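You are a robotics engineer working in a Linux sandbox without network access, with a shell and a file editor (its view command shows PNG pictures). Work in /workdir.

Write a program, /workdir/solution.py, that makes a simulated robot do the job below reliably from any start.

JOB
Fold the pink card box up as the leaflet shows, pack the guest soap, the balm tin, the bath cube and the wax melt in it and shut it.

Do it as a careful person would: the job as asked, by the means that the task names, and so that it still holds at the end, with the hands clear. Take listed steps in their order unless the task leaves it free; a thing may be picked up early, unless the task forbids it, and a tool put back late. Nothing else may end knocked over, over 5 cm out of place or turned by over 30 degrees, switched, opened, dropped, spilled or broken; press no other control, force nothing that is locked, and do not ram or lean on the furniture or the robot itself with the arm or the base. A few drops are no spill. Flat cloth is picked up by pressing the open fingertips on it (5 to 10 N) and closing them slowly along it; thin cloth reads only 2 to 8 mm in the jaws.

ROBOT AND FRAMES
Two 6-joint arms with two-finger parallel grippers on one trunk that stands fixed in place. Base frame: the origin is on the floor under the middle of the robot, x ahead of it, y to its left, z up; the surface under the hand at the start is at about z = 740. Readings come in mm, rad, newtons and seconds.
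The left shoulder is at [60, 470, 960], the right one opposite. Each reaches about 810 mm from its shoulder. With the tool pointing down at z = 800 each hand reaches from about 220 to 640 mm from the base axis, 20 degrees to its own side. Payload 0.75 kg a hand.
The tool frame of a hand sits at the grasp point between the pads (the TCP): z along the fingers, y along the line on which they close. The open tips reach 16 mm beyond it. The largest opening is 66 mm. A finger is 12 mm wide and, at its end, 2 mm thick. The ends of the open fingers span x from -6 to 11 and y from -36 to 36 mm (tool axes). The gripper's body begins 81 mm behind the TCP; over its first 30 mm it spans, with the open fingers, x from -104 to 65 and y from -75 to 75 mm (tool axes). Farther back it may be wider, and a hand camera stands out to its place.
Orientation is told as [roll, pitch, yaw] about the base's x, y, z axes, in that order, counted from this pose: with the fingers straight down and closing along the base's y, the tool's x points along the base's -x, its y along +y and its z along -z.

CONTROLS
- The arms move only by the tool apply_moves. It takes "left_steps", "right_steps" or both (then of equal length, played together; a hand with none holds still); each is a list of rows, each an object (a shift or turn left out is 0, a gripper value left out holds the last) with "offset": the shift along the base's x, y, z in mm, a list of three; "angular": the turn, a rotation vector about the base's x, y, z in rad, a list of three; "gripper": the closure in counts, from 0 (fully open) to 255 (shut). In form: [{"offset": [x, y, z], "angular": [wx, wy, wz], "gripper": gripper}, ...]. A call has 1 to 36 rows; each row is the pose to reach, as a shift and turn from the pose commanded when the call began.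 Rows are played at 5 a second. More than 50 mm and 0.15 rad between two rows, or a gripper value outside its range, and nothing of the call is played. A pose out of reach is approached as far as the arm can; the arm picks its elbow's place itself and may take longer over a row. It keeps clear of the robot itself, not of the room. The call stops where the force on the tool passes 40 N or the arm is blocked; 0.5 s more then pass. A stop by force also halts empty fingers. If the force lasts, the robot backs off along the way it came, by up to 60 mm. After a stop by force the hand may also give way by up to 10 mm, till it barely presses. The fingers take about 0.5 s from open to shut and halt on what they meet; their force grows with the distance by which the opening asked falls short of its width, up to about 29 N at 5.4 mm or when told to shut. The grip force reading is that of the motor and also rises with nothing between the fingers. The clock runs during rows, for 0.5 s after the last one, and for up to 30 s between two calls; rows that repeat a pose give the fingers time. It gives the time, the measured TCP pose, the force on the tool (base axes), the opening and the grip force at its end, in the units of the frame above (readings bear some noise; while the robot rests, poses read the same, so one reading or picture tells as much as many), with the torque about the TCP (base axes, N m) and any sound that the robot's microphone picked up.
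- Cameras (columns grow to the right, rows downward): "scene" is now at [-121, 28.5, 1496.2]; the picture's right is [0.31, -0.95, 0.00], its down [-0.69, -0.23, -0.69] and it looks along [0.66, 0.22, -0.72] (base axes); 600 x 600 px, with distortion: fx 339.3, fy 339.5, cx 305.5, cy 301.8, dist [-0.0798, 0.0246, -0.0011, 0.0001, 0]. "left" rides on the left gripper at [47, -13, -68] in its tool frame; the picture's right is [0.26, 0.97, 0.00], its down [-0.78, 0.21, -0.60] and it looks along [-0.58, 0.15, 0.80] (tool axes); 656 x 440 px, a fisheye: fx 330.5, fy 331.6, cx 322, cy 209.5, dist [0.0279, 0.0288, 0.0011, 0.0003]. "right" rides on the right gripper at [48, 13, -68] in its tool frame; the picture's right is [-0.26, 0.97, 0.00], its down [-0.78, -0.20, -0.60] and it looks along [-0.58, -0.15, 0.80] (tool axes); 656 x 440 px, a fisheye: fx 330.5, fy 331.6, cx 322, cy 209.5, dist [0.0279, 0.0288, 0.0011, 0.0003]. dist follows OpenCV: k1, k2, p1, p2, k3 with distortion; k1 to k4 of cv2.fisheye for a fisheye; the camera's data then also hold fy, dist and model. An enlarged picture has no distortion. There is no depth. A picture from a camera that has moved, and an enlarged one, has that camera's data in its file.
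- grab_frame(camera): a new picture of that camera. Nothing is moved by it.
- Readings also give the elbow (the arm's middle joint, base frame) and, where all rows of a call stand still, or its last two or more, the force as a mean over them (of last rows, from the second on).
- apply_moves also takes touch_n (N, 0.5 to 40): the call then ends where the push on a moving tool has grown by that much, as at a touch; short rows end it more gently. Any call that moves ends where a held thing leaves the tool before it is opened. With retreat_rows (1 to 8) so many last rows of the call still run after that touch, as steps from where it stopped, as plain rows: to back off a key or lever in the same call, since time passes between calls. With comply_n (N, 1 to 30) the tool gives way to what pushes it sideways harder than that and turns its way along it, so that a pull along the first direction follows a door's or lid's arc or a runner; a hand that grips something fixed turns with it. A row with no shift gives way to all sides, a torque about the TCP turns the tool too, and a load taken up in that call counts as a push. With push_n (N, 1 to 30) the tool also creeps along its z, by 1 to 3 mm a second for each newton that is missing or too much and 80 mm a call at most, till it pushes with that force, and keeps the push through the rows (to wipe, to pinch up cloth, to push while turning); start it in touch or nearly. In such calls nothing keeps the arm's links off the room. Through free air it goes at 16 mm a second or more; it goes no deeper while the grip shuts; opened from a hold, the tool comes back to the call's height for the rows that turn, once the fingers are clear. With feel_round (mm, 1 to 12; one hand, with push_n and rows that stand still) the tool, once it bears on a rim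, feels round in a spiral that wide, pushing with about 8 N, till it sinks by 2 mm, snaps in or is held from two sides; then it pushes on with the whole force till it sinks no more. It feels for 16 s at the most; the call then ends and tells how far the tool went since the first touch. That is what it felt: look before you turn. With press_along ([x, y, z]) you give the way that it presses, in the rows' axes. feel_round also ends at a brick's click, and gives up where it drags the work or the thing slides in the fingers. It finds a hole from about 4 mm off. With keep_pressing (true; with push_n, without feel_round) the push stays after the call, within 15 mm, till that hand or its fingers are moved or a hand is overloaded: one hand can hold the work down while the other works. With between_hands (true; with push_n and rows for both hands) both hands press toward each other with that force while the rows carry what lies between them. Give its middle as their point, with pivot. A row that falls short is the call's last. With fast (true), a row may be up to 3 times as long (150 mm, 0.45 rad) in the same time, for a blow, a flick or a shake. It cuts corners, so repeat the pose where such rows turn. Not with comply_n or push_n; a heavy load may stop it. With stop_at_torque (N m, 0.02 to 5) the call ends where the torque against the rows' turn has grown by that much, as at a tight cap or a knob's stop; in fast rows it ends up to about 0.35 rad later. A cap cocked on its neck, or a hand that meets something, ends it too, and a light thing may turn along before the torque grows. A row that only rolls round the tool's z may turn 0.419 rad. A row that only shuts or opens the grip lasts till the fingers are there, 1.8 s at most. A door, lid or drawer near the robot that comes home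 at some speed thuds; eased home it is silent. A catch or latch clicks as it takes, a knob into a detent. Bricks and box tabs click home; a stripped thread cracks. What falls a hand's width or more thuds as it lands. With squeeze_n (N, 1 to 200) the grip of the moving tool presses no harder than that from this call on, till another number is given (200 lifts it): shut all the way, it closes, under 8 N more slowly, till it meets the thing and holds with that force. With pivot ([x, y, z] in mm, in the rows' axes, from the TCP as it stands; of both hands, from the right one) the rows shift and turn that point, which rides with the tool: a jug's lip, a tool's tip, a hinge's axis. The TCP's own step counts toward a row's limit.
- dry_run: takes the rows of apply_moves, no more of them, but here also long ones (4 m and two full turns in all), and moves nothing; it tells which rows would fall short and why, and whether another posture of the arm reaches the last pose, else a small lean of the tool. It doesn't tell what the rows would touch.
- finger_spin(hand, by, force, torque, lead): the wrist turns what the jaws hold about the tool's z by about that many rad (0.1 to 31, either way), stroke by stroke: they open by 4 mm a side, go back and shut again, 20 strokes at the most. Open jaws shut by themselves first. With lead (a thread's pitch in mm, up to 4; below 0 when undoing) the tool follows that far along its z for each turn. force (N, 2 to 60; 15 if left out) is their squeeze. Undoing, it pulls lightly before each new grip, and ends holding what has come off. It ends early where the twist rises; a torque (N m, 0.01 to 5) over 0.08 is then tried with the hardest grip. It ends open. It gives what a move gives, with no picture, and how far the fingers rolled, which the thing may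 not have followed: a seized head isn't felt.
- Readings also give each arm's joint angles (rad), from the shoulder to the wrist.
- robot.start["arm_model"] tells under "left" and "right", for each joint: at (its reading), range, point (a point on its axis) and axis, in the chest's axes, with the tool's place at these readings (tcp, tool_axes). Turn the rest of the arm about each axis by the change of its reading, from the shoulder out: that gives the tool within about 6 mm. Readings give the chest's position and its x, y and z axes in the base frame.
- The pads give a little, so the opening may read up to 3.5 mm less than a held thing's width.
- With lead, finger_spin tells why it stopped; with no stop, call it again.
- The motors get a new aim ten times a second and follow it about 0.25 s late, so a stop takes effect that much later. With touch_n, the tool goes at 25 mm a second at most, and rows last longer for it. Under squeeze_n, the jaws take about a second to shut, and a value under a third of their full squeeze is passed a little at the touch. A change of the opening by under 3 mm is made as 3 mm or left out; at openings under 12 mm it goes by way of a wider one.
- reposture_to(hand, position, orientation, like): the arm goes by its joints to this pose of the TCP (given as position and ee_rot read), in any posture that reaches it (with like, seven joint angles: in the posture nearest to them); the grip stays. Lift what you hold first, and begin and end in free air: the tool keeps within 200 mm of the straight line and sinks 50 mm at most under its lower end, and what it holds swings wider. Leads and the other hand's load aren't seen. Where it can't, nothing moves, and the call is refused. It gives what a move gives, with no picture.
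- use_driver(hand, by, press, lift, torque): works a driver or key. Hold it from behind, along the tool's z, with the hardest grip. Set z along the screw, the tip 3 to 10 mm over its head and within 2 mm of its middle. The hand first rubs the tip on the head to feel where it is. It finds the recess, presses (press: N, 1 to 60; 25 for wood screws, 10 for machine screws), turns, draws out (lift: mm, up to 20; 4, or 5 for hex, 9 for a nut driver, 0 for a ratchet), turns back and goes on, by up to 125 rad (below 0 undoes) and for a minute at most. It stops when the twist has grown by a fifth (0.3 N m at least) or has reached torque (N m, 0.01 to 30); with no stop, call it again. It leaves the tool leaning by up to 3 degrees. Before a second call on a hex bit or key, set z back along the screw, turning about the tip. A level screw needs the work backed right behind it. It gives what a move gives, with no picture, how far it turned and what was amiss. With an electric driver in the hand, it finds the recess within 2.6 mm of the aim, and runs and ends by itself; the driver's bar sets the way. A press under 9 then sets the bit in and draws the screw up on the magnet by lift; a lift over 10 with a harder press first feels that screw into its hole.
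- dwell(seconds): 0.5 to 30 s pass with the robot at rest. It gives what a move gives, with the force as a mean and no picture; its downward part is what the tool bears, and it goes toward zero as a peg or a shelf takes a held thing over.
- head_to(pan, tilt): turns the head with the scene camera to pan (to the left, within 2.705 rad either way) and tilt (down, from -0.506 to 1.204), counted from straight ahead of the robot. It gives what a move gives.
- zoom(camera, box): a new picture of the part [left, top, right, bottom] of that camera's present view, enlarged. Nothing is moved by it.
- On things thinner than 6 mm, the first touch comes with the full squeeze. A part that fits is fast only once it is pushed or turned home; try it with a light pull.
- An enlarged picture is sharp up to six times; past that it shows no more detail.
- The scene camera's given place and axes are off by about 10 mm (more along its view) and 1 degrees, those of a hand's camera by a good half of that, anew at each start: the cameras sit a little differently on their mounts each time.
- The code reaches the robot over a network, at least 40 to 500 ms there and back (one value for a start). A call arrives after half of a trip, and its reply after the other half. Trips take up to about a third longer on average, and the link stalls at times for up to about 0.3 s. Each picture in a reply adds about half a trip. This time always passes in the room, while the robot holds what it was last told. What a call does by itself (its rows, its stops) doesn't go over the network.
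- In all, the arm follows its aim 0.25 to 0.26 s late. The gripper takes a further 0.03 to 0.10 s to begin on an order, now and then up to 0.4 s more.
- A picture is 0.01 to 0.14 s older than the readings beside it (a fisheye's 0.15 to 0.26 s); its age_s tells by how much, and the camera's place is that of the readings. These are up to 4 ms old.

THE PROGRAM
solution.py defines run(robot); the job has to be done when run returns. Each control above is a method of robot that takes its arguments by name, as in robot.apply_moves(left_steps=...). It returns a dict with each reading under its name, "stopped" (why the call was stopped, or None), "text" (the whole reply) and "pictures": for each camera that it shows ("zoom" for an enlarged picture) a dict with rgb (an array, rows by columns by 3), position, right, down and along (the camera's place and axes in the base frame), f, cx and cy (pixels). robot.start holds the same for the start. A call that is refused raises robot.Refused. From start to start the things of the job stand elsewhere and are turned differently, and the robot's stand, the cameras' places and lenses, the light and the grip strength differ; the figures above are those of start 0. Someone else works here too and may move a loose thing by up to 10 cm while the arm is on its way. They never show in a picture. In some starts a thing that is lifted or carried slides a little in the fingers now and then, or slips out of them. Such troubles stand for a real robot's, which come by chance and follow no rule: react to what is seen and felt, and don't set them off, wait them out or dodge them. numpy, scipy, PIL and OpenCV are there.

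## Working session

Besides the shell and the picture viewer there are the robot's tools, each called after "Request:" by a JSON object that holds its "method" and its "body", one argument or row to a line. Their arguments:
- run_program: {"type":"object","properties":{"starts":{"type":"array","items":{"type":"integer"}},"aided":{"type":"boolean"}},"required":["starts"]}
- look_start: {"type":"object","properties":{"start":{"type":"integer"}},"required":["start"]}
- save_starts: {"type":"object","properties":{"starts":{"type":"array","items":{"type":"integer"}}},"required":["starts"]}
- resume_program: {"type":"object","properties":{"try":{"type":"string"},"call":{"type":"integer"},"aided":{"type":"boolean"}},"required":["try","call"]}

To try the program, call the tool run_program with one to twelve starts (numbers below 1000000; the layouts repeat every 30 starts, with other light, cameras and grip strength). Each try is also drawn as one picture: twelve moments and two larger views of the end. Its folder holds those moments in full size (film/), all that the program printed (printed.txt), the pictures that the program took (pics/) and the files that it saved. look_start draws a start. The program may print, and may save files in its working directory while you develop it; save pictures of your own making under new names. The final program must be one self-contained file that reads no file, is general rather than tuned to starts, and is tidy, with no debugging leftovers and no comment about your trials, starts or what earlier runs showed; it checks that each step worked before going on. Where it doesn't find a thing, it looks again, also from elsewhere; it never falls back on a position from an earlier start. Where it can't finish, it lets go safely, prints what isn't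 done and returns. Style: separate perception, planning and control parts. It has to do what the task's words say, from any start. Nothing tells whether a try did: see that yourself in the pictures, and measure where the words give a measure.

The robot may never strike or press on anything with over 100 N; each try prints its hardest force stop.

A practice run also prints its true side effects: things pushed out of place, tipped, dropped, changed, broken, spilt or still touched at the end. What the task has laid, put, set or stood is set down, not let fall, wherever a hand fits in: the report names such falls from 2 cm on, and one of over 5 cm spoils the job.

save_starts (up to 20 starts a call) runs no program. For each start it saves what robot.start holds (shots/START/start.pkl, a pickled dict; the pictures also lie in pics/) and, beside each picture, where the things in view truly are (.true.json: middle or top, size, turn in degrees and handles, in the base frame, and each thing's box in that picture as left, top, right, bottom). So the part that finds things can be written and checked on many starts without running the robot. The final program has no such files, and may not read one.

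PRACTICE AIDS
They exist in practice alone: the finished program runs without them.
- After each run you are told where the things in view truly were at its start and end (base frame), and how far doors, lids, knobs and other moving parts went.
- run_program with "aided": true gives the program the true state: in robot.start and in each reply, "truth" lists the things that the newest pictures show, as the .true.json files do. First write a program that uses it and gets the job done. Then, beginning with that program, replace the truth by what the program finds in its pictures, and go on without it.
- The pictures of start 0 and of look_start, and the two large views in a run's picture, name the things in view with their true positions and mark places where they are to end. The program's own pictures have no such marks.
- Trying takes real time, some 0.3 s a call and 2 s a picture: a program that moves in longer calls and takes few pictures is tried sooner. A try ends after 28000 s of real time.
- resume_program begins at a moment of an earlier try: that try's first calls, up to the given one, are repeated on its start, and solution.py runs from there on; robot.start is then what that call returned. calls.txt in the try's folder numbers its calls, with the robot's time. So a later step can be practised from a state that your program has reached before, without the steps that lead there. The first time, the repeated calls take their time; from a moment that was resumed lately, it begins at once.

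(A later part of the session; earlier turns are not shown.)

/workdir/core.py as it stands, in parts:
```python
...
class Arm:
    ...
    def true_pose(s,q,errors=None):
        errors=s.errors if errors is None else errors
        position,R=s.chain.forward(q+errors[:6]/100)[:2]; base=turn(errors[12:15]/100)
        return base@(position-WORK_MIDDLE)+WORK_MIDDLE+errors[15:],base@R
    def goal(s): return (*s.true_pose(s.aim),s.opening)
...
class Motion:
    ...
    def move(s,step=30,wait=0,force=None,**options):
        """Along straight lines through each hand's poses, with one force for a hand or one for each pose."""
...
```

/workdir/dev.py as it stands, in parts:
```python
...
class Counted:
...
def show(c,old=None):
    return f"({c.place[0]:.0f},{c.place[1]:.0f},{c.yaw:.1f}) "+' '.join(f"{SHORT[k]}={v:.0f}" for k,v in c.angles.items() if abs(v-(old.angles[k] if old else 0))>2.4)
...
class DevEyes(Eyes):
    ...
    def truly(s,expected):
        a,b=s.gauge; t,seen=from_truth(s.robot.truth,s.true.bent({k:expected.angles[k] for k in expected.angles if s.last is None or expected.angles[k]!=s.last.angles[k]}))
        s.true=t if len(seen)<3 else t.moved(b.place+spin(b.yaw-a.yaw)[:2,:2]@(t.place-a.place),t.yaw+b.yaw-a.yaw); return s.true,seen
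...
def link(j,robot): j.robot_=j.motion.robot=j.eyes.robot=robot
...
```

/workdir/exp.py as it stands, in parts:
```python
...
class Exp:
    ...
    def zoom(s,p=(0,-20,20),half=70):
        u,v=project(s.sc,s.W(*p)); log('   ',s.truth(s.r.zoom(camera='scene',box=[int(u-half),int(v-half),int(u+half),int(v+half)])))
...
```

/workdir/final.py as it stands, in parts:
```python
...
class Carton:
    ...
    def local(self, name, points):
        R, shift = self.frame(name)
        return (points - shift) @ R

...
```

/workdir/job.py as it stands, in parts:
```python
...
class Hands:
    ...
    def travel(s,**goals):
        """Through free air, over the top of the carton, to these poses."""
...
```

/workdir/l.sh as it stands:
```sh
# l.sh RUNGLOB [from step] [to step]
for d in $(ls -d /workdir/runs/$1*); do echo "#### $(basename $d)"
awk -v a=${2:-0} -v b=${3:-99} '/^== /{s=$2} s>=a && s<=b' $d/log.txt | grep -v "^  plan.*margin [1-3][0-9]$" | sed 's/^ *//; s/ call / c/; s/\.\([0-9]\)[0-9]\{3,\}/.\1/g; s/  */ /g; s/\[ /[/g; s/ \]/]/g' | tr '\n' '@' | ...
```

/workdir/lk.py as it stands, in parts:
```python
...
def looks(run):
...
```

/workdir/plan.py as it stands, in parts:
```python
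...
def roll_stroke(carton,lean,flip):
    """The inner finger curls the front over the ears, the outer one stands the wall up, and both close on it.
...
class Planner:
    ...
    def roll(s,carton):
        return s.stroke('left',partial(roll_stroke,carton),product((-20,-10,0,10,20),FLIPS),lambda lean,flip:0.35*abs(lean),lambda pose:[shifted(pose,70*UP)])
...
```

Request:
{"method": "run_program", "body": {
  "starts": [33,87],
  "aided": true
}}

```text
start 33: the program ran to its end; ended at 758 s after 296 calls; force stops 0; side effects: none; picture: runs/070_start33/film.png
truly, at the start (base frame, mm): pink card box middle [418.0, -46.0, 741.0], turned 174.0 degrees; guest soap middle [341.0, 271.0, 757.0], turned -80.0 degrees; pink card box inside top [418.0, -48.0, 743.0], turned 174.0 degrees; balm tin middle [411.0, 257.0, 755.0], turned -84.0 degrees; bath cube middle [474.0, 294.0, 758.0], turned -91.0 degrees; wax melt middle [543.0, 281.0, 755.0], turned -78.0 degrees; pink card box right side middle [297.0, -32.0, 741.0], turned to 0.0 degrees (shut 90.0, open 0.0); pink card box right front ear middle [309.0, 74.0, 741.0], turned to -0.0 degrees (shut 90.0, open 0.0); pink card box right back ear middle [285.0, -139.0, 741.0], turned to 0.0 degrees (shut 90.0, open 0.0); pink card box front wall middle [430.0, 61.0, 741.0], turned to -0.0 degrees (shut 90.0, open 0.0); pink card box back wall middle [406.0, -153.0, 741.0], turned to -0.0 degrees (shut 90.0, open 0.0); pink card box wall top middle [433.0, 89.0, 741.0], turned to -0.0 degrees (shut 90.0, open 0.0); pink card box inner wall middle [437.0, 118.0, 741.0], turned to -0.0 degrees (shut 90.0, open 0.0); treat tray middle [443.0, 266.0, 745.0], turned -84.0 degrees; pink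 card box right lid wing middle [284.0, -245.0, 741.0], turned to 0.0 degrees (shut 90.0, open 0.0); pink card box left side middle [540.0, -59.0, 741.0], turned to 0.0 degrees (shut 90.0, open 0.0)
truly, at the end (base frame, mm): pink card box middle [404.0, 6.0, 741.0], turned 159.0 degrees; wax melt middle [376.0, 43.0, 752.0], turned -113.0 degrees; treat tray middle [442.0, 266.0, 745.0], turned -84.0 degrees; purple t-shirt middle [625.0, 494.0, 780.0], its own corners (two of the hem, then the upper outer ends) [[621.0, 414.0, 746.0], [602.0, 489.0, 745.0], [723.0, 510.0, 745.0], [552.0, 433.0, 747.0]], the middle of its top edge [677.0, 584.0, 745.0], 17% lying open; blue jeans middle [631.0, -565.0, 780.0], its own corners (two of the hem, then the upper outer ends) [[500.0, -588.0, 785.0], [606.0, -664.0, 769.0], [710.0, -664.0, 746.0], [657.0, -566.0, 750.0]], the middle of its top edge [715.0, -579.0, 745.0], 22% lying open; orders basket middle [635.0, -565.0, 782.0], turned 0.0 degrees; returns basket middle [635.0, 485.0, 782.0], turned 0.0 degrees; pink card box wall top middle [432.0, 79.0, 793.0], turned to 81.8 degrees (shut 90.0, open 0.0); pink card box front wall middle [433.0, 82.0, 767.0], turned to 89.5 degrees (shut 90.0, open 0.0); pink card box back wall middle [375.0, -72.0, 767.0], turned to 87.5 degrees (shut 90.0, open 0.0); pink card box inner wall middle [431.0, 75.0, 768.0], turned to 97.4 degrees (shut 90.0, open 0.0); pink card box lid flap middle [429.0, 71.0, 770.0], turned to 86.6 degrees (shut 90.0, open 0.0); pink card box right side middle [314.0, 40.0, 767.0], turned to 89.3 degrees (shut 90.0, open 0.0); pink card box right lid wing middle [316.0, 35.0, 772.0], turned to 87.9 degrees (shut 90.0, open 0.0); pink card box right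 back ear middle [312.0, -43.0, 767.0], turned to 89.6 degrees (shut 90.0, open 0.0)
truly, parts that move: pink card box right side turns from 90 (shut) to 0 (open) degrees: 0 at the start, 0 to 160.6 on the way, 89.3 at the end; pink card box right front ear turns from 90 (shut) to 0 (open) degrees: -0 at the start, -76.4 to 150.2 on the way, 89.6 at the end; pink card box right back ear turns from 90 (shut) to 0 (open) degrees: 0 at the start, -76.4 to 154.3 on the way, 89.6 at the end; pink card box front wall turns from 90 (shut) to 0 (open) degrees: -0 at the start, -0 to 90.5 on the way, 89.5 at the end; pink card box back wall turns from 90 (shut) to 0 (open) degrees: -0 at the start, -2.4 to 90.5 on the way, 87.5 at the end; pink card box wall top turns from 90 (shut) to 0 (open) degrees: -0 at the start, -0.1 to 97 on the way, 81.8 at the end; pink card box inner wall turns from 90 (shut) to 0 (open) degrees: -0 at the start, -0 to 110.8 on the way, 97.4 at the end; pink card box right lid wing turns from 90 (shut) to 0 (open) degrees: 0 at the start, 0 to 117.9 on the way, 87.9 at the end

start 87: the program ran to its end; ended at 528 s after 230 calls; force stops 0; side effects: none; picture: runs/070_start87/film.png
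truly, at the start (base frame, mm): pink card box middle [432.0, -16.0, 741.0], turned -171.0 degrees; guest soap middle [401.0, 275.0, 757.0], turned -85.0 degrees; pink card box inside top [433.0, -18.0, 743.0], turned -171.0 degrees; balm tin middle [469.0, 254.0, 755.0], turned -89.0 degrees; bath cube middle [535.0, 286.0, 758.0], turned -96.0 degrees; wax melt middle [603.0, 268.0, 755.0], turned -83.0 degrees; pink card box right side middle [312.0, -36.0, 741.0], turned to -0.0 degrees (shut 90.0, open 0.0); pink card box right front ear middle [295.0, 71.0, 741.0], turned to -0.0 degrees (shut 90.0, open 0.0); pink card box right back ear middle [329.0, -141.0, 741.0], turned to 0.0 degrees (shut 90.0, open 0.0); pink card box inner wall middle [407.0, 146.0, 741.0], turned to -0.0 degrees (shut 90.0, open 0.0); pink card box front wall middle [416.0, 89.0, 741.0], turned to -0.0 degrees (shut 90.0, open 0.0); pink card box back wall middle [449.0, -122.0, 741.0], turned to -0.0 degrees (shut 90.0, open 0.0); pink card box wall top middle [411.0, 118.0, 741.0], turned to -0.0 degrees (shut 90.0, open 0.0); treat tray middle [501.0, 261.0, 745.0], turned -89.0 degrees; pink card box right lid wing middle [355.0, -244.0, 741.0], turned to 0.0 degrees (shut 90.0, open 0.0); pink card box lid middle [465.0, -223.0, 741.0], turned to 0.0 degrees (shut 90.0, open 0.0)
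truly, at the end (base frame, mm): pink card box middle [397.0, -26.0, 741.0], turned -149.0 degrees; guest soap middle [401.0, 275.0, 757.0], turned -85.0 degrees; pink card box inside top [397.0, -28.0, 743.0], turned -149.0 degrees; balm tin middle [469.0, 254.0, 755.0], turned -89.0 degrees; bath cube middle [535.0, 286.0, 758.0], turned -96.0 degrees; wax melt middle [603.0, 268.0, 755.0], turned -83.0 degrees; pink card box right lid wing middle [407.0, -262.0, 770.0], turned to 0.1 degrees (shut 90.0, open 0.0); pink card box lid flap middle [548.0, -282.0, 800.0], turned to 1.0 degrees (shut 90.0, open 0.0); treat tray middle [501.0, 261.0, 745.0], turned -89.0 degrees; pink card box right back ear middle [350.0, -173.0, 764.0], turned to -32.4 degrees (shut 90.0, open 0.0); pink card box lid middle [501.0, -203.0, 769.0], turned to 16.0 degrees (shut 90.0, open 0.0); pink card box inner wall middle [334.0, 80.0, 781.0], turned to 4.5 degrees (shut 90.0, open 0.0); pink card box wall top middle [330.0, 86.0, 754.0], turned to 92.4 degrees (shut 90.0, open 0.0); pink card box left front ear middle [416.0, 84.0, 772.0], turned to 77.4 degrees (shut 90.0, open 0.0); purple t-shirt middle [675.0, 494.0, 780.0], its own corners (two of the hem, then the upper outer ends) [[671.0, 414.0, 746.0], [652.0, 489.0, 745.0], [773.0, 510.0, 745.0], [602.0, 433.0, 747.0]], the middle of its top edge [727.0, 584.0, 745.0], 17% lying open; blue jeans middle [681.0, -565.0, 780.0], its own corners (two of the hem, then the upper outer ends) [[550.0, -588.0, 785.0], [656.0, -664.0, 769.0], [760.0, -664.0, 746.0], [707.0, -566.0, 750.0]], the middle of its top edge [765.0, -579.0, 745.0], 22% lying open
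truly, parts that move: pink card box right side turns from 90 (shut) to 0 (open) degrees: -0 at the start, -0 to 161.1 on the way, 81.3 at the end; pink card box right front ear turns from 90 (shut) to 0 (open) degrees: -0 at the start, -77.7 to 149.6 on the way, 76.8 at the end; pink card box right back ear turns from 90 (shut) to 0 (open) degrees: 0 at the start, -77.7 to 4 on the way, -32.4 at the end; pink card box inner wall turns from 90 (shut) to 0 (open) degrees: -0 at the start, -5.9 to 18.6 on the way, 4.5 at the end; pink card box front wall turns from 90 (shut) to 0 (open) degrees: -0 at the start, -0.5 to 28 on the way, 9.6 at the end; pink card box back wall turns from 90 (shut) to 0 (open) degrees: -0 at the start, -0 to 20.8 on the way, 2.7 at the end; pink card box wall top turns from 90 (shut) to 0 (open) degrees: -0 at the start, -0 to 157.2 on the way, 92.4 at the end; pink card box right lid wing turns from 90 (shut) to 0 (open) degrees: 0 at the start, 0 to 0.1 on the way, 0.1 at the end
```

```bash
cd /workdir && bash l.sh 070
```

```text
#### 070_start33
== 0 c0 t 0 ; calibration [0.7 0.9 0.7 0.8 1.5 0.8 0.8 0.7 0.7 0.3 1.9 0.6] ; room edge 255.0 leaflet 645.0 tray [439. 262.1 748.] 8.0 right 177 (418,-48,-6.5)  ; gauge d(-0.1,2.3,0.3) 
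== 1 c33 t 97.0 ; 39 (372,-37,25.8)  ; 44 (373,-38,29.4) 
== 2 c44 t 128.5 ; 47 (373,-39,29.4)  ; 54 (373,-39,29.4) L=18  ; 61 (374,-39,29.4) L=25 
== 3 c61 t 164.6 ; 67 (373,-36,29.1) tilt=9 L=10  ; grip left 4.6 lag 3.8 ; 75 (373,-34,28.9) tilt=-0 L=20 fs=56  ; 77 (371,-30,28.8) tilt=22  ; grip right 2.3 lag 0.9 ; 86 (370,-33,29.2) tilt=0 ns=57  ; 88 (369,-33,29.1) ns=53 
== 4 c88 t 241.7 ; 92 (369,-33,29.1)  ; 99 (370,-32,29.1) ns=84 nfe=-37 nbe=-37 
== 5 c99 t 266.3 ; 107 (370,-32,29.1) fs=85 ffe=-36 fbe=-37 
== 6 c107 t 288.0 ; grip left 2.0 lag 1.2 ; 113 (371,-31,28.9) nfe=77 
== 7 c113 t 307.5 ; grip left 2.0 lag 2.1 ; 119 (371,-31,29.0) ffe=78 
== 8 c119 t 326.9 ; 124 (370,-33,28.8) tilt=8 L=8  ; grip left 3.5 lag 1.8 ; 132 (370,-31,28.8) tilt=0 F=15 T=18 I=18 L=19  ; 137 (370,-30,28.9) F=22 T=37 I=5 
== 9 c137 t 368.1 ; width 9.9 ; width 10.4  ; width 10.4  ; 151 (371,-29,29.0) F=77 T=84 I=104 fs=90 ffe=90 ns=88 nfe=90 ERR F-13  ; grip left 8.4 lag 2.0 ; text: heard: click, click ; width 9.0 heard: click, click ; 157 (370,-29,29.1) ERR F-12 I+7 
== 10 c157 t 407.5 ; grip left 8.7 lag 0.9 ; 163 (412,-1,-21.5) F=90 T=80 I=100 
== 11 c163 t 420.1 ; 166 (412,-2,-21.9)  ; grip right 2.0 lag 2.4 ; 175 (410,-2,-21.0) nbe=84 nbe~ ; 177 (410,-1,-21.1) 
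== 12 c177 t 463.5 ; grip right 2.0 lag 1.6 ; 183 (409,-1,-21.8) fbe=82 
== 13 c183 t 485.2
== 14 c185 t 491.6 ; 189 (409,-1,-21.8)  ; grip right 2.0 lag 0.3 ; 195 (408,-1,-21.9) B=25 L=25 
== 15 c195 t 511.9 ; grip right 2.0 lag 1.0 ; 201 (408,-2,-21.9) fw=56 
== 16 c201 t 528.9 ; grip right 2.0 lag 1.5 ; 209 (409,-2,-21.7) B=3 L=7 nw=81  ; plan right (100, -1) margin 7 ; grip right 2.0 lag 1.8 ; 215 (408,-2,-21.7) nw=84 
== 17 c215 t 570.7 ; grip right 2.0 lag 2.1 ; 221 (408,-2,-21.9) fw=84 
== 18 c221 t 588.5 ; grip right 2.3 lag 3.0 ; 229 (407,-4,-22.4) B=25 L=14 P=44 
== 19 c229 t 607.1 ; 232 (404,-1,-22.2)  ; treat guest soap [340.6 267.4 768.] 96.0 1.51 ; treat balm tin [411.1 252.4 765.] 0.0 1.59 ; treat bath cube [472.6 288.4 770.] 92.0 1.55 ; treat wax melt [541.6 276.4 764.] 104.0 1.44 ; treat guest soap [342.6 267.9 768.] 96.0 1.53 ; held guest soap 40.0 ; put 40.0 2.5 ; treat balm tin [414.6 252.9 765.] 0.0 1.66 ; held balm tin 40.6 ; put 40.6 3.5 ; treat bath cube [476.1 290.4 770.] 88.0 1.56 ; held bath cube 37.4 ; put 37.4 1.1 ; treat wax melt [545.1 278.4 764.] 100.0 1.51 ; held wax melt 35.4 ; put 35.4 1.9 ; 275 (404,-1,-22.2)  ; treat guest soap [351.2 -16.1 768.] 72.0 1.33 ; treat balm tin [424.7 -44.6 765.] 0.0 1.63 ; treat bath cube [447.2 9.4 770.] 68.0 1.48 ; treat wax melt [372.2 37.9 764.] 64.0 1.30
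== 20 c276 t 714.7 ; 281 (405,-1,-22.1) B=91 L=62 nbe=86 ERR fbe-8  ; 296 (405,3,-21.0) B=82 L=98 P=88 fbe=85 q0.88 L~
== 21 c296 t 757.8
#### 070_start87
== 0 c0 t 0 ; calibration [1.2 2.8 1.1 1.1 0.6 0.9 1.6 1.2 4.6 3.3 1.5 0.7] ; room edge 300.0 leaflet 660.0 tray [503.2 267.1 748.] 2.0 right 197 (432,-13,9.3)  ; gauge d(0.5,-3.9,-0.2) 
== 1 c42 t 107.8 ; 48 (399,-37,34.7) 
== 2 c48 t 126.8 ; 51 (399,-37,34.7)  ; 58 (399,-38,34.6) L=7  ; 65 (400,-38,34.6) L=22 
== 3 c65 t 154.2 ; 71 (398,-35,34.3) tilt=10 L=10  ; grip left 4.4 lag 3.6 ; 79 (399,-33,34.0) tilt=-0 L=18 fs=54  ; 81 (403,-34,33.3) tilt=21 L=23 fw=5 nw=-4 ERR d(2.9,-0.3,-0.1)  ; grip right 4.1 lag 1.7 ; 89 (398,-30,34.5) tilt=-0 L=13 fs=51 fw=-1 ns=54 nw=0  ; 91 (398,-30,34.5) ns=49 
== 4 c91 t 222.0 ; 95 (398,-30,34.6)  ; 104 (444,-31,14.3) ns=68  ; 110 (406,-30,26.5)  ; 115 (400,-37,34.4)  ; 120 (400,-37,34.4) q0.84 ; 127 (400,-37,34.5) ns=84 nfe=-36 nbe=-38 
== 5 c127 t 290.8 ; 136 (400,-37,34.6) fs=82 ffe=-32 fbe=-32 
== 6 c136 t 309.7 ; plan left (45, 0, 0, 1) margin 9 ; grip left 1.7 lag 0.8 ; 142 (401,-37,34.2) nfe=76 
== 7 c142 t 327.7 ; grip left 1.7 lag 1.5 ; 148 (401,-36,34.3) ffe=78 
== 8 c148 t 345.1 ; plan left (2, 38, 60, 180) margin -0 ; 153 (401,-36,34.3)  ; !! route right (0, 30) -10 ; 161 (399,-38,34.4) L=19  ; 167 (398,-35,34.0) tilt=8 L=8  ; grip left 2.7 lag 1.8 ; 175 (400,-33,34.2) tilt=-0 F=14 T=17 I=17 L=17 fbe=-25 nbe=-34  ; 180 (401,-34,34.2) F=20 T=35 I=12 
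== 9 c180 t 411.2 ; width 14.3 ; width 21.8  ; width 19.7  ; 197 (417,-50,34.5) F=12 T=63 I=100 ffe=90 ERR T-24 I+97 ffe+12  ; plan left (-20, 1) margin 7 ; width 0.0 ; !! SETBACK the inner wall did not roll in ; 212 (397,-17,30.7) F=9 T=71 I=23 ffe=77 ERR T-17 I+20  ; 215 (397,-17,30.7) ERR I+20  ; width 0.0 ; !! SETBACK the inner wall did not roll in ; 226 (396,-23,31.0) I=30 ERR T-21 I+25  ; !! UNFINISHED folding the front wall and wall top and inner wall
```

View /workdir/runs/070_start33/film.png

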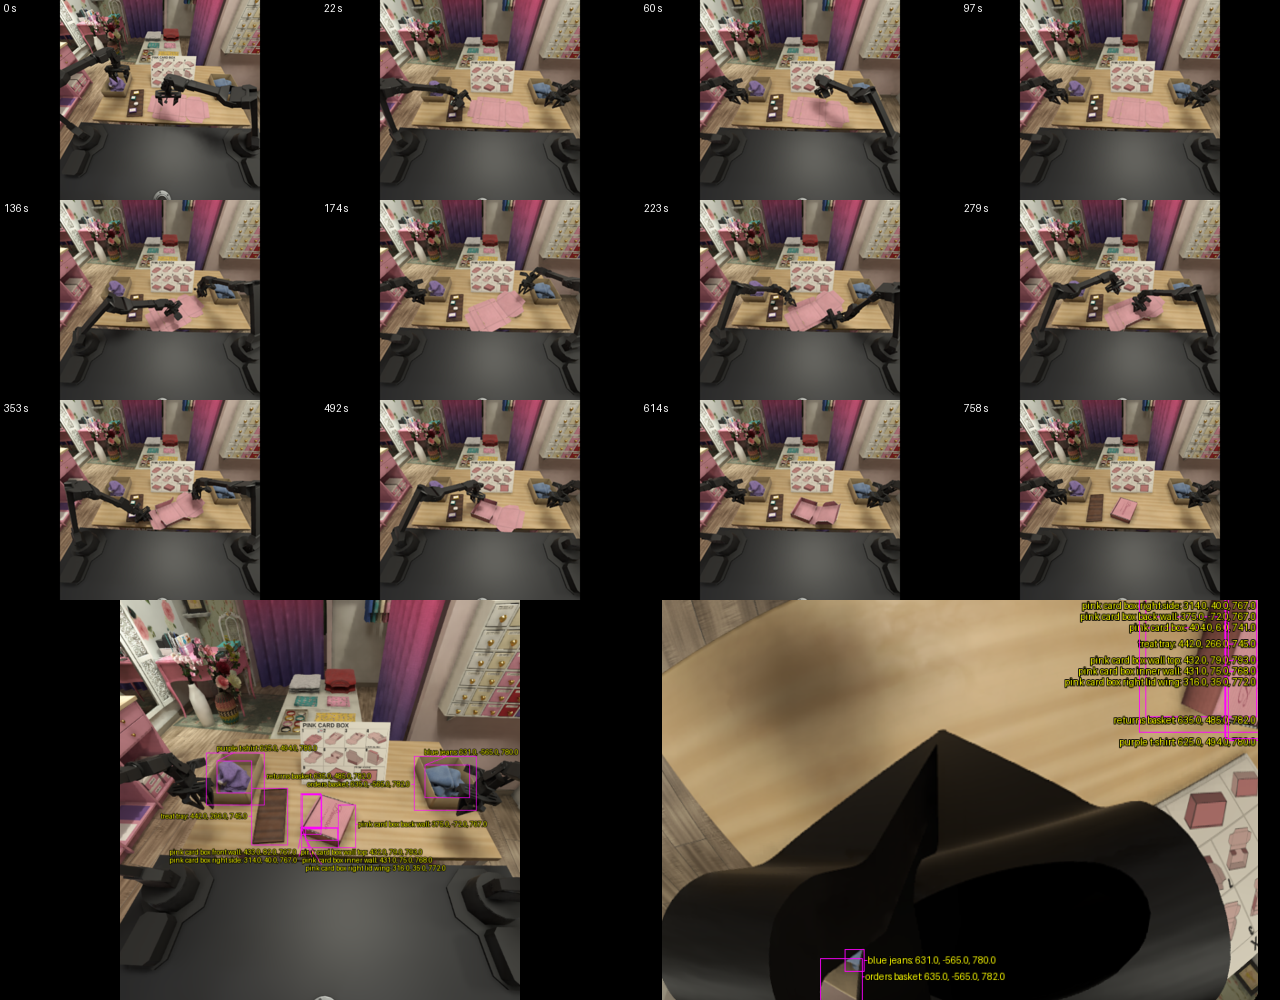

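```bash
cd /workdir && cat lk.py && ls runs/070_start87 runs/070_start87/pics | head -80 && sed -n '176,215p' runs/070_start87/calls.txt | cut -c1-220
```

```text
# dataset of looks
import sys,pickle,glob,os; sys.path.insert(0,'/workdir')
from dev import *
from PIL import Image
def looks(run):
    out=[]
    for d in sorted(glob.glob(f'/workdir/runs/{run}*')):
        if not os.path.exists(d+'/looks.pkl'): continue
        f=open(d+'/looks.pkl','rb'); files=sorted(glob.glob(d+'/pics/*zoom.png'),key=lambda p:int(os.path.basename(p).split('_')[0])); calls=[int(l.split()[0]) for l in open(d+'/calls.txt') if ' zoom' in l]; pics=dict(zip(calls[::-1],files[::-1]))
        while True:
            try: L=pickle.load(f)
            except EOFError: break
            L['dir']=os.path.basename(d); L['file']=pics.get(L['n']); out.append(L)
    return out
def view_of(L):
    P={**L['picture'],'rgb':np.array(Image.open(L['file']).convert('RGB'))}; k=1100/P['f']
    if k<.9:
        n=int(600*k); k=n/600; P.update(rgb=cv2.resize(P['rgb'],(n,n),interpolation=cv2.INTER_AREA),f=P['f']*k,cx=(P['cx']+.5)*k-.5,cy=(P['cy']+.5)*k-.5)
        if 'fy' in P: P['fy']*=k
    return View(P,L['camera'])
def draw(im,view,c,col):
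    k=im.shape[0]/view.rgb.shape[0]
    for name,(*_,o) in PANELS.items():
        cv2.polylines(im,[np.int32(((view.project(c.at(name,np.pad(o,((0,0),(0,1)))))+.5)*k-.5)*16)],True,col,1,cv2.LINE_AA,4)
def sheet(items,cols,S,path='/workdir/tmp/a.png'):
    W=np.zeros((((len(items)+cols-1)//cols)*S,cols*S,3),np.uint8)
    for i,(L,cs) in enumerate(items):
        v=view_of(L); im=cv2.resize(v.picture['rgb'],(S,S),interpolation=cv2.INTER_AREA)
        for c,col in cs: draw(im,v,c,col)
        cv2.putText(im,f"{L['dir'][:3]}/{L['dir'][9:]} {L['n']}",(3,14),0,.5,(255,255,0),1); W[i//cols*S:(i//cols+1)*S,i%cols*S:(i%cols+1)*S]=im
    Image.fromarray(W).save(path)
if __name__=='__main__':
    Ls=looks(sys.argv[1]); ns=[int(a) for a in sys.argv[4:]]
    sheet([(L,[]) for L in Ls if not ns or L['n'] in ns],int(sys.argv[2]),int(sys.argv[3]))
runs/070_start87:
calls.txt
ck_0.pkl
ck_1.pkl
ck_2.pkl
ck_3.pkl
ck_4.pkl
ck_5.pkl
ck_6.pkl
ck_7.pkl
ck_8.pkl
ck_9.pkl
film
film.png
log.txt
looks.pkl
pics
printed.txt
solution.py

runs/070_start87/pics:
000_left.json
000_left.png
000_right.json
000_right.png
000_scene.json
000_scene.png
004_scene.json
004_scene.png
005_zoom.json
005_zoom.png
009_left.json
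009_left.png
012_left.json
012_left.png
014_left.json
014_left.png
017_left.json
017_left.png
019_left.json
019_left.png
022_left.json
022_left.png
026_left.json
026_left.png
029_left.json
029_left.png
031_left.json
031_left.png
034_left.json
034_left.png
040_right.json
040_right.png
043_right.json
043_right.png
046_right.json
046_right.png
049_right.json
049_right.png
051_right.json
051_right.png
054_right.json
054_right.png
057_zoom.json
057_zoom.png
065_zoom.json
065_zoom.png
068_zoom.json
068_zoom.png
077_zoom.json
077_zoom.png
085_zoom.json
085_zoom.png
092_zoom.json
092_zoom.png
103_zoom.json
103_zoom.png
105_zoom.json
105_zoom.png
114_zoom.json
176 403.4 s apply_moves
177 406.6 s apply_moves
178 409.6 s apply_moves
179 411.2 s apply_moves
180 411.3 s zoom
181 415.5 s apply_moves
182 416.3 s apply_moves
183 422.0 s apply_moves
184 423.2 s apply_moves
185 424.8 s apply_moves
186 426.3 s apply_moves
187 428.1 s apply_moves
188 429.7 s apply_moves
189 431.5 s apply_moves
190 432.7 s apply_moves
191 434.2 s apply_moves
192 436.0 s apply_moves
193 436.9 s apply_moves
194 438.3 s apply_moves
195 440.1 s apply_moves
196 441.7 s apply_moves
197 441.7 s zoom
198 444.2 s apply_moves
199 447.6 s apply_moves
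200 448.7 s apply_moves
201 453.3 s apply_moves
202 454.5 s apply_moves
203 455.8 s apply_moves
204 457.4 s apply_moves
205 459.0 s apply_moves
206 459.8 s apply_moves
207 464.4 s apply_moves
208 465.9 s apply_moves
209 471.3 s apply_moves
210 471.4 s zoom
211 478.6 s zoom
212 478.8 s zoom
213 489.1 s apply_moves
214 490.4 s apply_moves
215 490.5 s zoom
```

```bash
cd /workdir && python3 lk.py 070_start87 3 500 95 104 148 175 180 197 && ls runs/070_start87/film
```

```text
00_0s.png
01_21s.png
02_56s.png
03_82s.png
04_108s.png
05_143s.png
06_176s.png
07_219s.png
08_284s.png
09_353s.png
10_444s.png
11_528s.png
```

View /workdir/tmp/a.png

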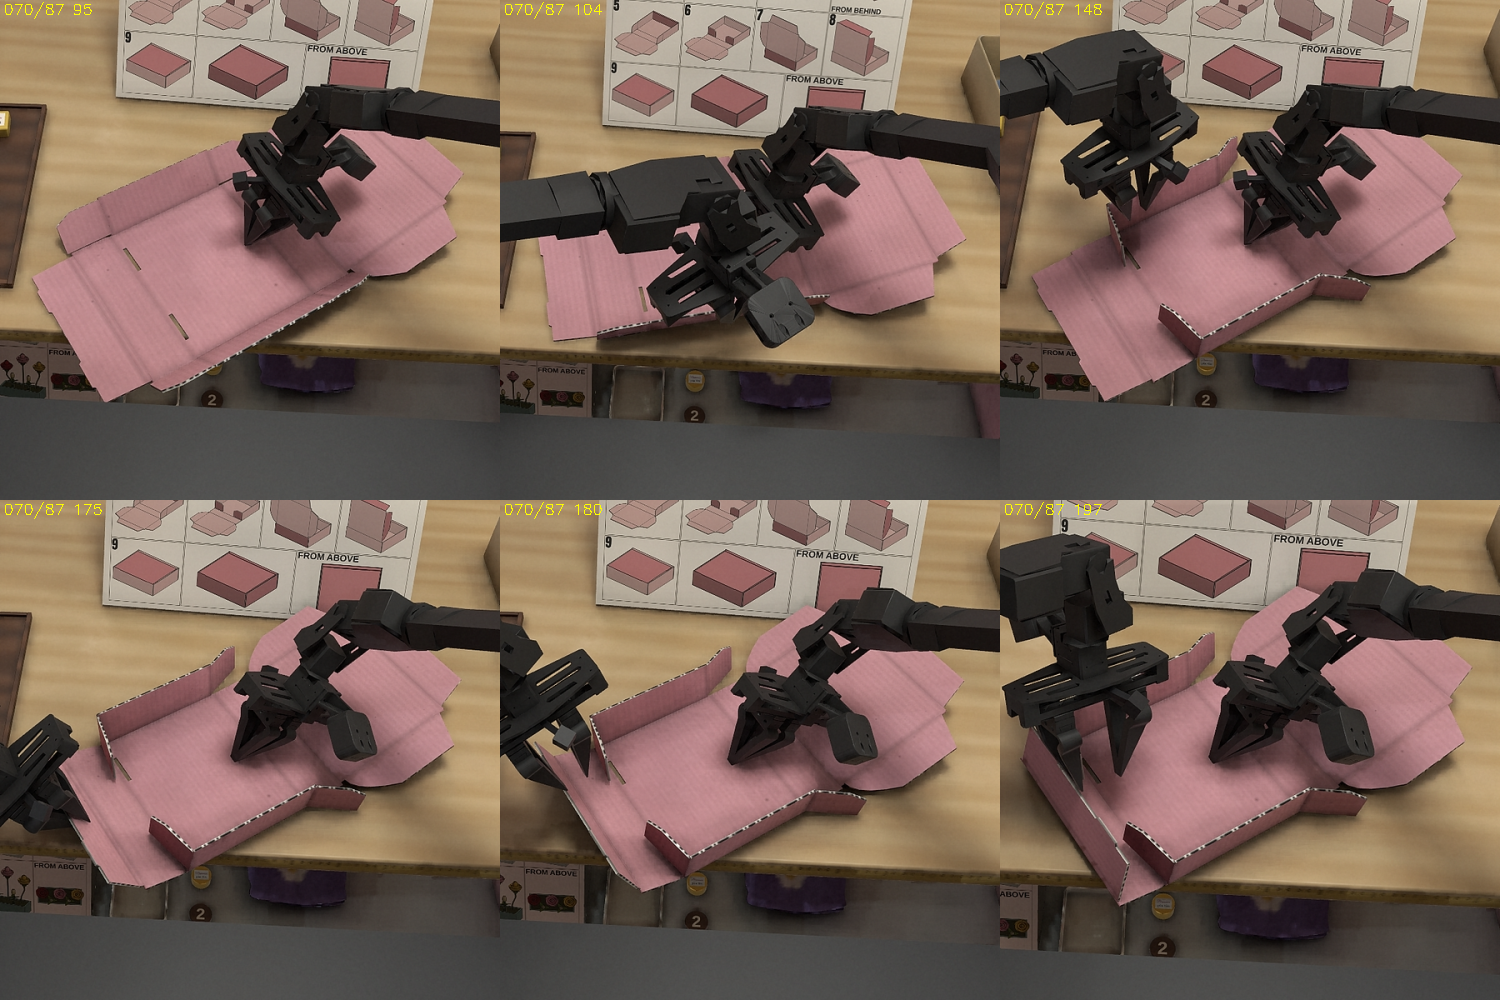

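```bash
cd /workdir && cat > tmp/h.py <<'E'
import sys; sys.path.insert(0,'/workdir')
from lk import *
for L in looks(sys.argv[1]):
    if len(sys.argv)>2 and L['n'] not in map(int,sys.argv[2:]): continue
    c=L['true'] or L['got']; out=f"{L['dir']} {L['n']} {show(c)[:22]}"
    for h,(p,R,w) in L['hands'].items():
        tip=p+R@[2,0,16]; out+=f" | {h} tip {np.round(tip,1)} loc {np.round(c.local('base',tip),1)}"
    print(out)
E
python3 tmp/h.py 070_start87 95 104 120 127 136 142 148 175 180 197 215 226; python3 tmp/h.py 070_start33 92 99 107 132 137 151; grep -n "plan" runs/070_start87/log.txt | sed -n 8,40p
```

```text
070_start87 95 (398,-30,34.4) L=12 fs | left tip [318.4 427.3 934.4] loc [192.5 422.2 193. ] | right tip [429.  -76.9 745. ] loc [ -1.4 -56.1   3.6]
070_start87 104 (445,-31,14.2) L=13 fs | left tip [297.2 -68.5 823.1] loc [-152.3   -0.6   81.7] | right tip [448.  -86.3 745.1] loc [-10.4 -54.9   3.7]
070_start87 120 (400,-37,34.5) L=12 fs | left tip [346.  122.2 782.3] loc [ 46.2 161.9  40.9] | right tip [430.3 -84.6 745. ] loc [ -1.4 -56.3   3.6]
070_start87 127 (400,-37,34.4) L=12 fs | left tip [305.2 -70.5 823.1] loc [-96.6  26.2  81.7] | right tip [430.5 -84.5 744.9] loc [ -1.3 -56.2   3.5]
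070_start87 136 (400,-37,34.5) L=12 fs | left tip [475.6  47.2 823.4] loc [110.6  26.7  82. ] | right tip [430.6 -84.6 745. ] loc [ -1.3 -56.3   3.6]
070_start87 142 (400,-36,34.1) L=12 fs | left tip [314.4 -12.3 824.9] loc [-57.2  68.   83.5] | right tip [430.6 -84.1 745. ] loc [ -1.3 -56.7   3.6]
070_start87 148 (400,-36,34.2) L=12 fs | left tip [406.4  52.  825.7] loc [54.5 69.8 84.3] | right tip [430.9 -83.8 745. ] loc [ -1.5 -56.4   3.6]
070_start87 175 (400,-33,34.2) F=15 T= | left tip [314.5  88.  772. ] loc [ -2.3 148.3  30.6] | right tip [422.4 -71.1 744.1] loc [ -2.5 -43.9   2.7]
070_start87 180 (400,-34,34.1) F=20 T= | left tip [328.   91.3 833. ] loc [ 10.3 144.4  91.6] | right tip [423.2 -71.7 744.2] loc [ -2.3 -44.    2.8]
070_start87 197 (417,-50,34.4) F=12 T= | left tip [358.9  30.8 808.9] loc [-2.  99.4 67.5] | right tip [437.6 -83.8 744.3] loc [ -1.7 -39.6   2.9]
070_start87 215 (397,-17,30.6) F=9 T=8 | left tip [318.5 428.6 932.3] loc [159.2 423.3 190.9] | right tip [416.8 -54.5 744. ] loc [ -1.7 -42.8   2.6]
070_start87 226 (396,-23,30.8) F=9 T=9 | left tip [319.8 426.8 934.8] loc [164.8 425.  193.4] | right tip [ 328.2 -445.2  915.6] loc [-275.  -328.1  174.2]
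070_start33 92 (369,-32,28.9) L=21 fs | left tip [319.  427.8 934.4] loc [178.5 427.  193. ] | right tip [394.8 -81.9 743.6] loc [ -1.5 -55.8   2.2]
070_start33 99 (370,-32,28.9) L=21 fs | left tip [262.5 -62.1 825. ] loc [-108.5   25.3   83.6] | right tip [395.5 -81.5 743.5] loc [ -1.4 -56.    2.1]
070_start33 107 (370,-32,28.9) L=21 fs | left tip [451.8  43.1 824.3] loc [108.   25.8  82.9] | right tip [395.6 -81.3 743.6] loc [ -1.3 -56.    2.2]
070_start33 132 (369,-31,28.9) F=16 T= | left tip [298.1  97.1 771.8] loc [ -0.4 146.8  30.4] | right tip [389.2 -74.1 744.7] loc [ -3.3 -47.1   3.3]
070_start33 137 (370,-31,28.8) F=24 T= | left tip [310.6  99.6 833. ] loc [ 11.2 142.7  91.6] | right tip [389.4 -73.5 744.1] loc [ -3.2 -46.9   2.7]
070_start33 151 (370,-29,28.9) F=90 T= | left tip [333.   39.1 809.1] loc [ 0.5 77.8 67.7] | right tip [390.4 -72.7 744.3] loc [ -3.3 -47.8   2.9]
28:  plan left (10, 60, 180) margin 30
30:  plan left (0, 0, 0, 90) margin 30
31:  plan right (0, 0, 0, 180) margin 30
33:  plan left (0, 0, 0, 0) margin 30
34:  plan right (0, 0, 0, 0) margin 30
36:  plan right (0, 20, 30, 0) margin 25
38:  plan left (10, 90, 180) margin 30
41:  plan left (10, 90, 0) margin 30
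44:  plan left (45, 0, 0, 1) margin 9
48:  plan left (45, 10, 0, -1) margin 30
52:  plan left (2, 38, 60, 180) margin -0
56:  plan right (0, 0, 0, 0) margin 30
58:  plan left (0, 52, -14, -1) margin 29
60:  plan right (0, 38, 30, 270) margin 21
64:  plan left (-20, 1) margin 27
69:  plan left (-20, 1) margin 7
73:  plan right (0, 38, 0, 90) margin 19
75:  plan left (-20, 1) margin 30
```

```bash
cd /workdir && cat > xp.py <<'E'
# experiment helpers
import sys; sys.path.insert(0,'/workdir')
from dev import *
def load(robot,src,step):
    robot=Counted(robot); j=pickle.load(open(glob.glob(f'/workdir/runs/{src}*/ck_{step}.pkl')[0],'rb')); robot.n=j.n; link(j,robot); return j
def peek(s,tag='',box=(200,170,400,370)):
    r=s.robot_.zoom(camera='scene',box=list(box)); t,seen=s.eyes.truly(s.carton); old=getattr(s,'peeked',None); s.peeked=t
    out=f'{tag} {show(t,old)}'
    for h,a in s.arms.items():
        d=(a.true_pose(a.q)[0]-a.goal()[0])@t.axes; f=np.array(r.get(h+'_contact_force',[0,0,0]))@t.axes
        out+=f' |{h[0]} lag {np.round(d).astype(int)} f {np.round(f).astype(int)}'
    log(out); return t
E
cat > solution.py <<'E'
import sys; sys.path.insert(0,'/workdir')
from xp import *
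def run(robot):
    s=load(robot,'070_start87',9); peek(s,'start')
    path,loads=s.plan.roll(s.carton); s.travel(left=path[0])
    for i in range(1,9):
        s.move(left=[path[i]],force={'left':loads[i-1]},step=12); peek(s,i)
E
```

```text
(no output)
```

Request:
{"method": "resume_program", "body": {
  "try": "070_start87",
  "call": 180,
  "aided": true
}}

```text
start 87: the program crashed; ended at 421 s after 10 calls; force stops 1, the hardest at 40 N; side effects: treat box is still touched; treat box roll is still touched; treat box inner is still touched; picture: runs/071_start87/film.png
truly, at the start (base frame, mm): pink card box middle [432.0, -16.0, 741.0], turned -171.0 degrees; guest soap middle [401.0, 275.0, 757.0], turned -85.0 degrees; pink card box inside top [433.0, -18.0, 743.0], turned -171.0 degrees; balm tin middle [469.0, 254.0, 755.0], turned -89.0 degrees; bath cube middle [535.0, 286.0, 758.0], turned -96.0 degrees; wax melt middle [603.0, 268.0, 755.0], turned -83.0 degrees; pink card box right side middle [312.0, -36.0, 741.0], turned to -0.0 degrees (shut 90.0, open 0.0); pink card box right front ear middle [295.0, 71.0, 741.0], turned to -0.0 degrees (shut 90.0, open 0.0); pink card box right back ear middle [329.0, -141.0, 741.0], turned to 0.0 degrees (shut 90.0, open 0.0); pink card box inner wall middle [407.0, 146.0, 741.0], turned to -0.0 degrees (shut 90.0, open 0.0); pink card box front wall middle [416.0, 89.0, 741.0], turned to -0.0 degrees (shut 90.0, open 0.0); pink card box back wall middle [449.0, -122.0, 741.0], turned to -0.0 degrees (shut 90.0, open 0.0); pink card box wall top middle [411.0, 118.0, 741.0], turned to -0.0 degrees (shut 90.0, open 0.0); treat tray middle [501.0, 261.0, 745.0], turned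 -89.0 degrees; pink card box right lid wing middle [355.0, -244.0, 741.0], turned to 0.0 degrees (shut 90.0, open 0.0); pink card box lid middle [465.0, -223.0, 741.0], turned to 0.0 degrees (shut 90.0, open 0.0)
truly, at the end (base frame, mm): pink card box middle [411.0, -48.0, 741.0], turned -146.0 degrees; guest soap middle [401.0, 275.0, 757.0], turned -85.0 degrees; pink card box inside top [412.0, -50.0, 743.0], turned -146.0 degrees; balm tin middle [469.0, 254.0, 755.0], turned -89.0 degrees; bath cube middle [535.0, 286.0, 758.0], turned -96.0 degrees; wax melt middle [603.0, 268.0, 755.0], turned -83.0 degrees; pink card box inner wall middle [338.0, 57.0, 784.0], turned to 6.0 degrees (shut 90.0, open 0.0); pink card box wall top middle [336.0, 60.0, 756.0], turned to 79.0 degrees (shut 90.0, open 0.0); pink card box front wall middle [350.0, 40.0, 747.0], turned to 12.2 degrees (shut 90.0, open 0.0); pink card box back wall middle [471.0, -137.0, 742.0], turned to 2.3 degrees (shut 90.0, open 0.0); pink card box left front ear middle [423.0, 62.0, 771.0], turned to 77.6 degrees (shut 90.0, open 0.0); pink card box right front ear middle [304.0, -19.0, 771.0], turned to 76.9 degrees (shut 90.0, open 0.0); pink card box right side middle [328.0, -105.0, 767.0], turned to 82.5 degrees (shut 90.0, open 0.0); pink card box left side middle [494.0, 9.0, 767.0], turned to 80.7 degrees (shut 90.0, open 0.0); pink card box right back ear middle [373.0, -198.0, 765.0], turned to -33.8 degrees (shut 90.0, open 0.0); pink card box left back ear middle [562.0, -70.0, 765.0], turned to -25.1 degrees (shut 90.0, open 0.0)
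truly, parts that move: pink card box right side turns from 90 (shut) to 0 (open) degrees: -0 at the start, -0 to 161.1 on the way, 82.5 at the end; pink card box right front ear turns from 90 (shut) to 0 (open) degrees: -0 at the start, -77.7 to 149.6 on the way, 76.9 at the end; pink card box right back ear turns from 90 (shut) to 0 (open) degrees: 0 at the start, -77.7 to 4 on the way, -33.8 at the end; pink card box inner wall turns from 90 (shut) to 0 (open) degrees: -0 at the start, -0 to 18.6 on the way, 6 at the end; pink card box front wall turns from 90 (shut) to 0 (open) degrees: -0 at the start, -0.5 to 35.5 on the way, 12.2 at the end; pink card box back wall turns from 90 (shut) to 0 (open) degrees: -0 at the start, -0 to 20.8 on the way, 2.3 at the end; pink card box wall top turns from 90 (shut) to 0 (open) degrees: -0 at the start, -0 to 80.6 on the way, 79 at the end; pink card box right lid wing turns from 90 (shut) to 0 (open) degrees: 0 at the start, 0 to 0.1 on the way, 0.1 at the end
Traceback (most recent call last):
  File "solution.py", line 7, in run
    s.move(left=[path[i]],force={'left':loads[i-1]},step=12); peek(s,i)
    ~~~~~~^^^^^^^^^^^^^^^^^^^^^^^^^^^^^^^^^^^^^^^^^^^^^^^^^^
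  File "/workdir/core.py", line 116, in move
    s.play({hand:track+track[-1:]*wait for hand,track in tracks.items()},**options)
    ~~~~~~^^^^^^^^^^^^^^^^^^^^^^^^^^^^^^^^^^^^^^^^^^^^^^^^^^^^^^^^^^^^^^^^^^^^^^^^^
  File "/workdir/core.py", line 141, in play
    raise Setback(reply['stopped'] or 'a pose was out of reach')
geo.Setback: stopped in row 2 (right hand): the force on the tool passed its limit at 40 N (the readings are from after the stop); the commanded pose is now the measured one
```

```bash
cd /workdir && cat runs/071_start87/log.txt | cut -c1-220; ls runs/071_start87/pics | tail; cat geo.py
```

```text
start (400,-34,34.1) F=20 T=38 I=8 L=18 fs=80 ffe=78 fbe=-25 ns=82 nfe=77 nbe=-34 |l lag [-1  0 -1] f [0 0 0] |r lag [1 0 0] f [0 0 0]
  plan left (-20, 1) margin 27
1 (400,-34,34.2) F=36 T=50 |l lag [ 0  1 -3] f [0 0 0] |r lag [1 0 0] f [0 0 0]
2 (400,-34,34.2) F=24 T=45 |l lag [ 0  0 -1] f [0 0 0] |r lag [1 0 0] f [0 0 0]
3 (401,-34,34.2) F=35 T=71 |l lag [ 1  7 -4] f [0 0 0] |r lag [1 0 0] f [0 0 0]
  text: stopped in row 2 (right hand): the force on the tool passed its limit at 40 N (the readings are from after the stop); the commanded pose is now the measured one
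217_zoom.json
217_zoom.png
218_zoom.json
218_zoom.png
223_zoom.json
223_zoom.png
225_zoom.json
225_zoom.png
227_zoom.json
227_zoom.png
from functools import partial
from itertools import product
import cv2
import numpy as np
from scipy.ndimage import gaussian_filter1d,map_coordinates
from scipy.optimize import least_squares
from scipy.spatial import cKDTree
'## Geometry: mm, N and, except for joints and rotation vectors, degrees'
'# A pose of a hand is (position, axes, opening).'
UP=np.array([0.,0.,1.])
DOWNWARD=np.diag([-1.,1.,-1.])
HANDS=('left','right')
OTHER={'left':'right','right':'left'}
OPEN=66.
TIP=16.
TABLE=740.
class Setback(Exception):
    """A step did not go as planned."""
def sin(degrees): return np.sin(np.radians(degrees))
def cos(degrees): return np.cos(np.radians(degrees))
def tan(degrees): return np.tan(np.radians(degrees))
def wrap(degrees): return (degrees+180)%360-180
def unit(vector): return np.asarray(vector,float)/np.linalg.norm(vector)
def cross(a,b): return np.array([a[1]*b[2]-a[2]*b[1],a[2]*b[0]-a[0]*b[2],a[0]*b[1]-a[1]*b[0]])
def turn(vector): return cv2.Rodrigues(np.asarray(vector,float))[0]
def spin(degrees,axis=UP): return turn(np.radians(degrees)*np.asarray(axis))
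def turn_vector(R):
    vector=0.5*np.array([R[2,1]-R[1,2],R[0,2]-R[2,0],R[1,0]-R[0,1]]); sine=np.linalg.norm(vector)
    angle=np.arctan2(sine,0.5*(np.trace(R)-1))
    if angle>3: return cv2.Rodrigues(R)[0].ravel()
    return vector*(angle/sine) if sine>1e-12 else vector
def tool(pointing,closing):
    """Tool axes from the way the fingers point and, roughly, the line on which they close."""
    z=unit(pointing); y=unit(closing-z*np.dot(closing,z))
    return np.array([cross(y,z),y,z]).T
def shifted(pose,by,opening=None): return pose[0]+by,pose[1],pose[2] if opening is None else opening
def opened(pose,opening): return pose[0],pose[1],min(opening,OPEN)
def backed(pose,distance,opening=None): return shifted(pose,-distance*pose[1][:,2],opening)
def between(first,last,share):
    return first[0]+(last[0]-first[0])*share,turn(turn_vector(last[1]@first[1].T)*share)@first[1],first[2]+(last[2]-first[2])*share
def shares(count): return np.arange(1,count+1)/count
def through(keys,step):
    """States on the way from the first key through the others, at most a step apart."""
    keys=np.array(keys,float)
    return [a+(b-a)*t for a,b in zip(keys,keys[1:]) for t in shares(int(np.abs(b-a).max()/step)+1)]
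def sweep(first,last,step=12): return np.linspace(first,last,int(abs(last-first)/step)+2)
def rectangle(length,width): return np.array([(1,1),(-1,1),(-1,-1),(1,-1)])*(length/2,width/2)
def box_points(x,y,z,gap=14):
    grid=np.stack(np.meshgrid(*[sweep(*span,gap) for span in (x,y,z)],indexing='ij'),-1)
    shell=np.ones(grid.shape[:3],bool); shell[1:-1,1:-1,1:-1]=False
    return grid[shell]
_log=None
def log(*a):
    global _log
    if _log is None: _log=open('log.txt','w'); np.set_printoptions(suppress=True,precision=1,linewidth=200)
    print(*a,file=_log,flush=True)
```

```bash
cd /workdir && python3 - <<'E'
from PIL import Image
import glob
fs=sorted(glob.glob('runs/071_start87/pics/*zoom.png'))[-4:]
W=Image.new('RGB',(1400,1400))
for i,f in enumerate(fs): W.paste(Image.open(f).convert('RGB').crop((60,180,360,480)).resize((700,700),Image.LANCZOS),(i%2*700,i//2*700))
W.resize((1100,1100)).save('tmp/a.png'); print(fs)
E
for d in runs/06[357]_start* runs/066* runs/070*; do echo -n "$d: "; awk '/^== /{s=$2} s==9' $d/log.txt | grep "plan left" | head -1; echo; done
cat > tmp/r.py <<'E'
import sys; sys.path.insert(0,'/workdir')
from xp import *
j=pickle.load(open('/workdir/runs/070_start87/ck_9.pkl','rb')); c=j.carton
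for lean in (-20,0):
  path,loads=roll_stroke(c,lean,1)
  for p in path:
    print(lean,*[np.round(c.local('base',p[0]+p[1]@[2,f*p[2]/2,16]),1) for f in (-1,1)],round(p[2],1))
E
python3 tmp/r.py
```

```text
['runs/071_start87/pics/218_zoom.png', 'runs/071_start87/pics/223_zoom.png', 'runs/071_start87/pics/225_zoom.png', 'runs/071_start87/pics/227_zoom.png']
runs/063_start0: 
runs/063_start14:   plan left (-20, 1) margin 11

runs/065_start12:   plan left (-10, 1) margin 11

runs/065_start2:   plan left (-10, 1) margin 12

runs/067_start31: 
runs/067_start45:   plan left (0, 1) margin 5

runs/067_start50:   plan left (-10, 1) margin 10

runs/067_start57:   plan left (-20, 1) margin 29

runs/066_start12:   plan left (-10, 1) margin 14

runs/070_start33:   plan left (-10, 1) margin 11

runs/070_start87:   plan left (-20, 1) margin 27

-20 [  0.  164.2  55.6] [  0.  213.2  11.5] 66.0
-20 [  0.  123.3  81.9] [ -0.  172.4  37.7] 66.0
-20 [ 0.  86.9 88.9] [  0.  135.9  44.7] 66.0
-20 [-0.  64.8 84. ] [ -0.  115.4  41.6] 66.0
-20 [ 0.  45.8 74. ] [ 0.  97.9 33.4] 66.0
-20 [-0.  39.  63.9] [-0.  96.8 31.9] 66.0
-20 [ 0.  34.7 53. ] [ 0.  96.8 30.4] 66.0
-20 [ 0.  34.3 44.5] [ 0.  95.2 31. ] 62.4
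-20 [-0.  35.3 36.1] [-0.  91.6 31.2] 56.5
-20 [ 0.  38.2 28.3] [ 0.  89.4 27.8] 51.2
-20 [-0.  42.6 21.1] [-0.  87.5 24.2] 45.0
-20 [-0.  47.7 16.2] [-0.  87.7 20.4] 40.2
-20 [-0.  53.7 12.2] [-0.  87.3 16.9] 34.0
-20 [-0.  63.1 10.3] [-0.  82.5 13. ] 19.6
-20 [ 0.  73.  10.8] [ 0.  78.6 11.6] 5.7
0 [ -0.  162.7  56.3] [ -0.  211.7  12.1] 66.0
0 [  0.  121.6  81.7] [  0.  170.7  37.6] 66.0
0 [-0.  84.9 87.7] [ -0.  134.   43.5] 66.0
0 [ 0.  63.3 82.2] [  0.  113.9  39.8] 66.0
0 [ 0.  45.  71.9] [ 0.  97.  31.3] 66.0
0 [ 0.  38.8 61.7] [ 0.  96.5 29.7] 66.0
0 [ 0.  35.  50.8] [ 0.  97.  28.2] 66.0
0 [ 0.  34.9 42.5] [ 0.  94.7 29.2] 61.3
0 [-0.  36.2 34.3] [-0.  91.4 29.4] 55.4
0 [-0.  39.4 26.7] [-0.  89.4 26.3] 50.0
0 [-0.  43.8 19.8] [-0.  87.3 22.9] 43.6
0 [ 0.  49.  15.3] [-0.  87.2 19.3] 38.4
0 [-0.  54.9 11.6] [-0.  87.  16.1] 32.4
0 [-0.  63.9 10.1] [-0.  82.2 12.7] 18.5
0 [ 0.  73.3 10.8] [ 0.  78.3 11.5] 5.0
```

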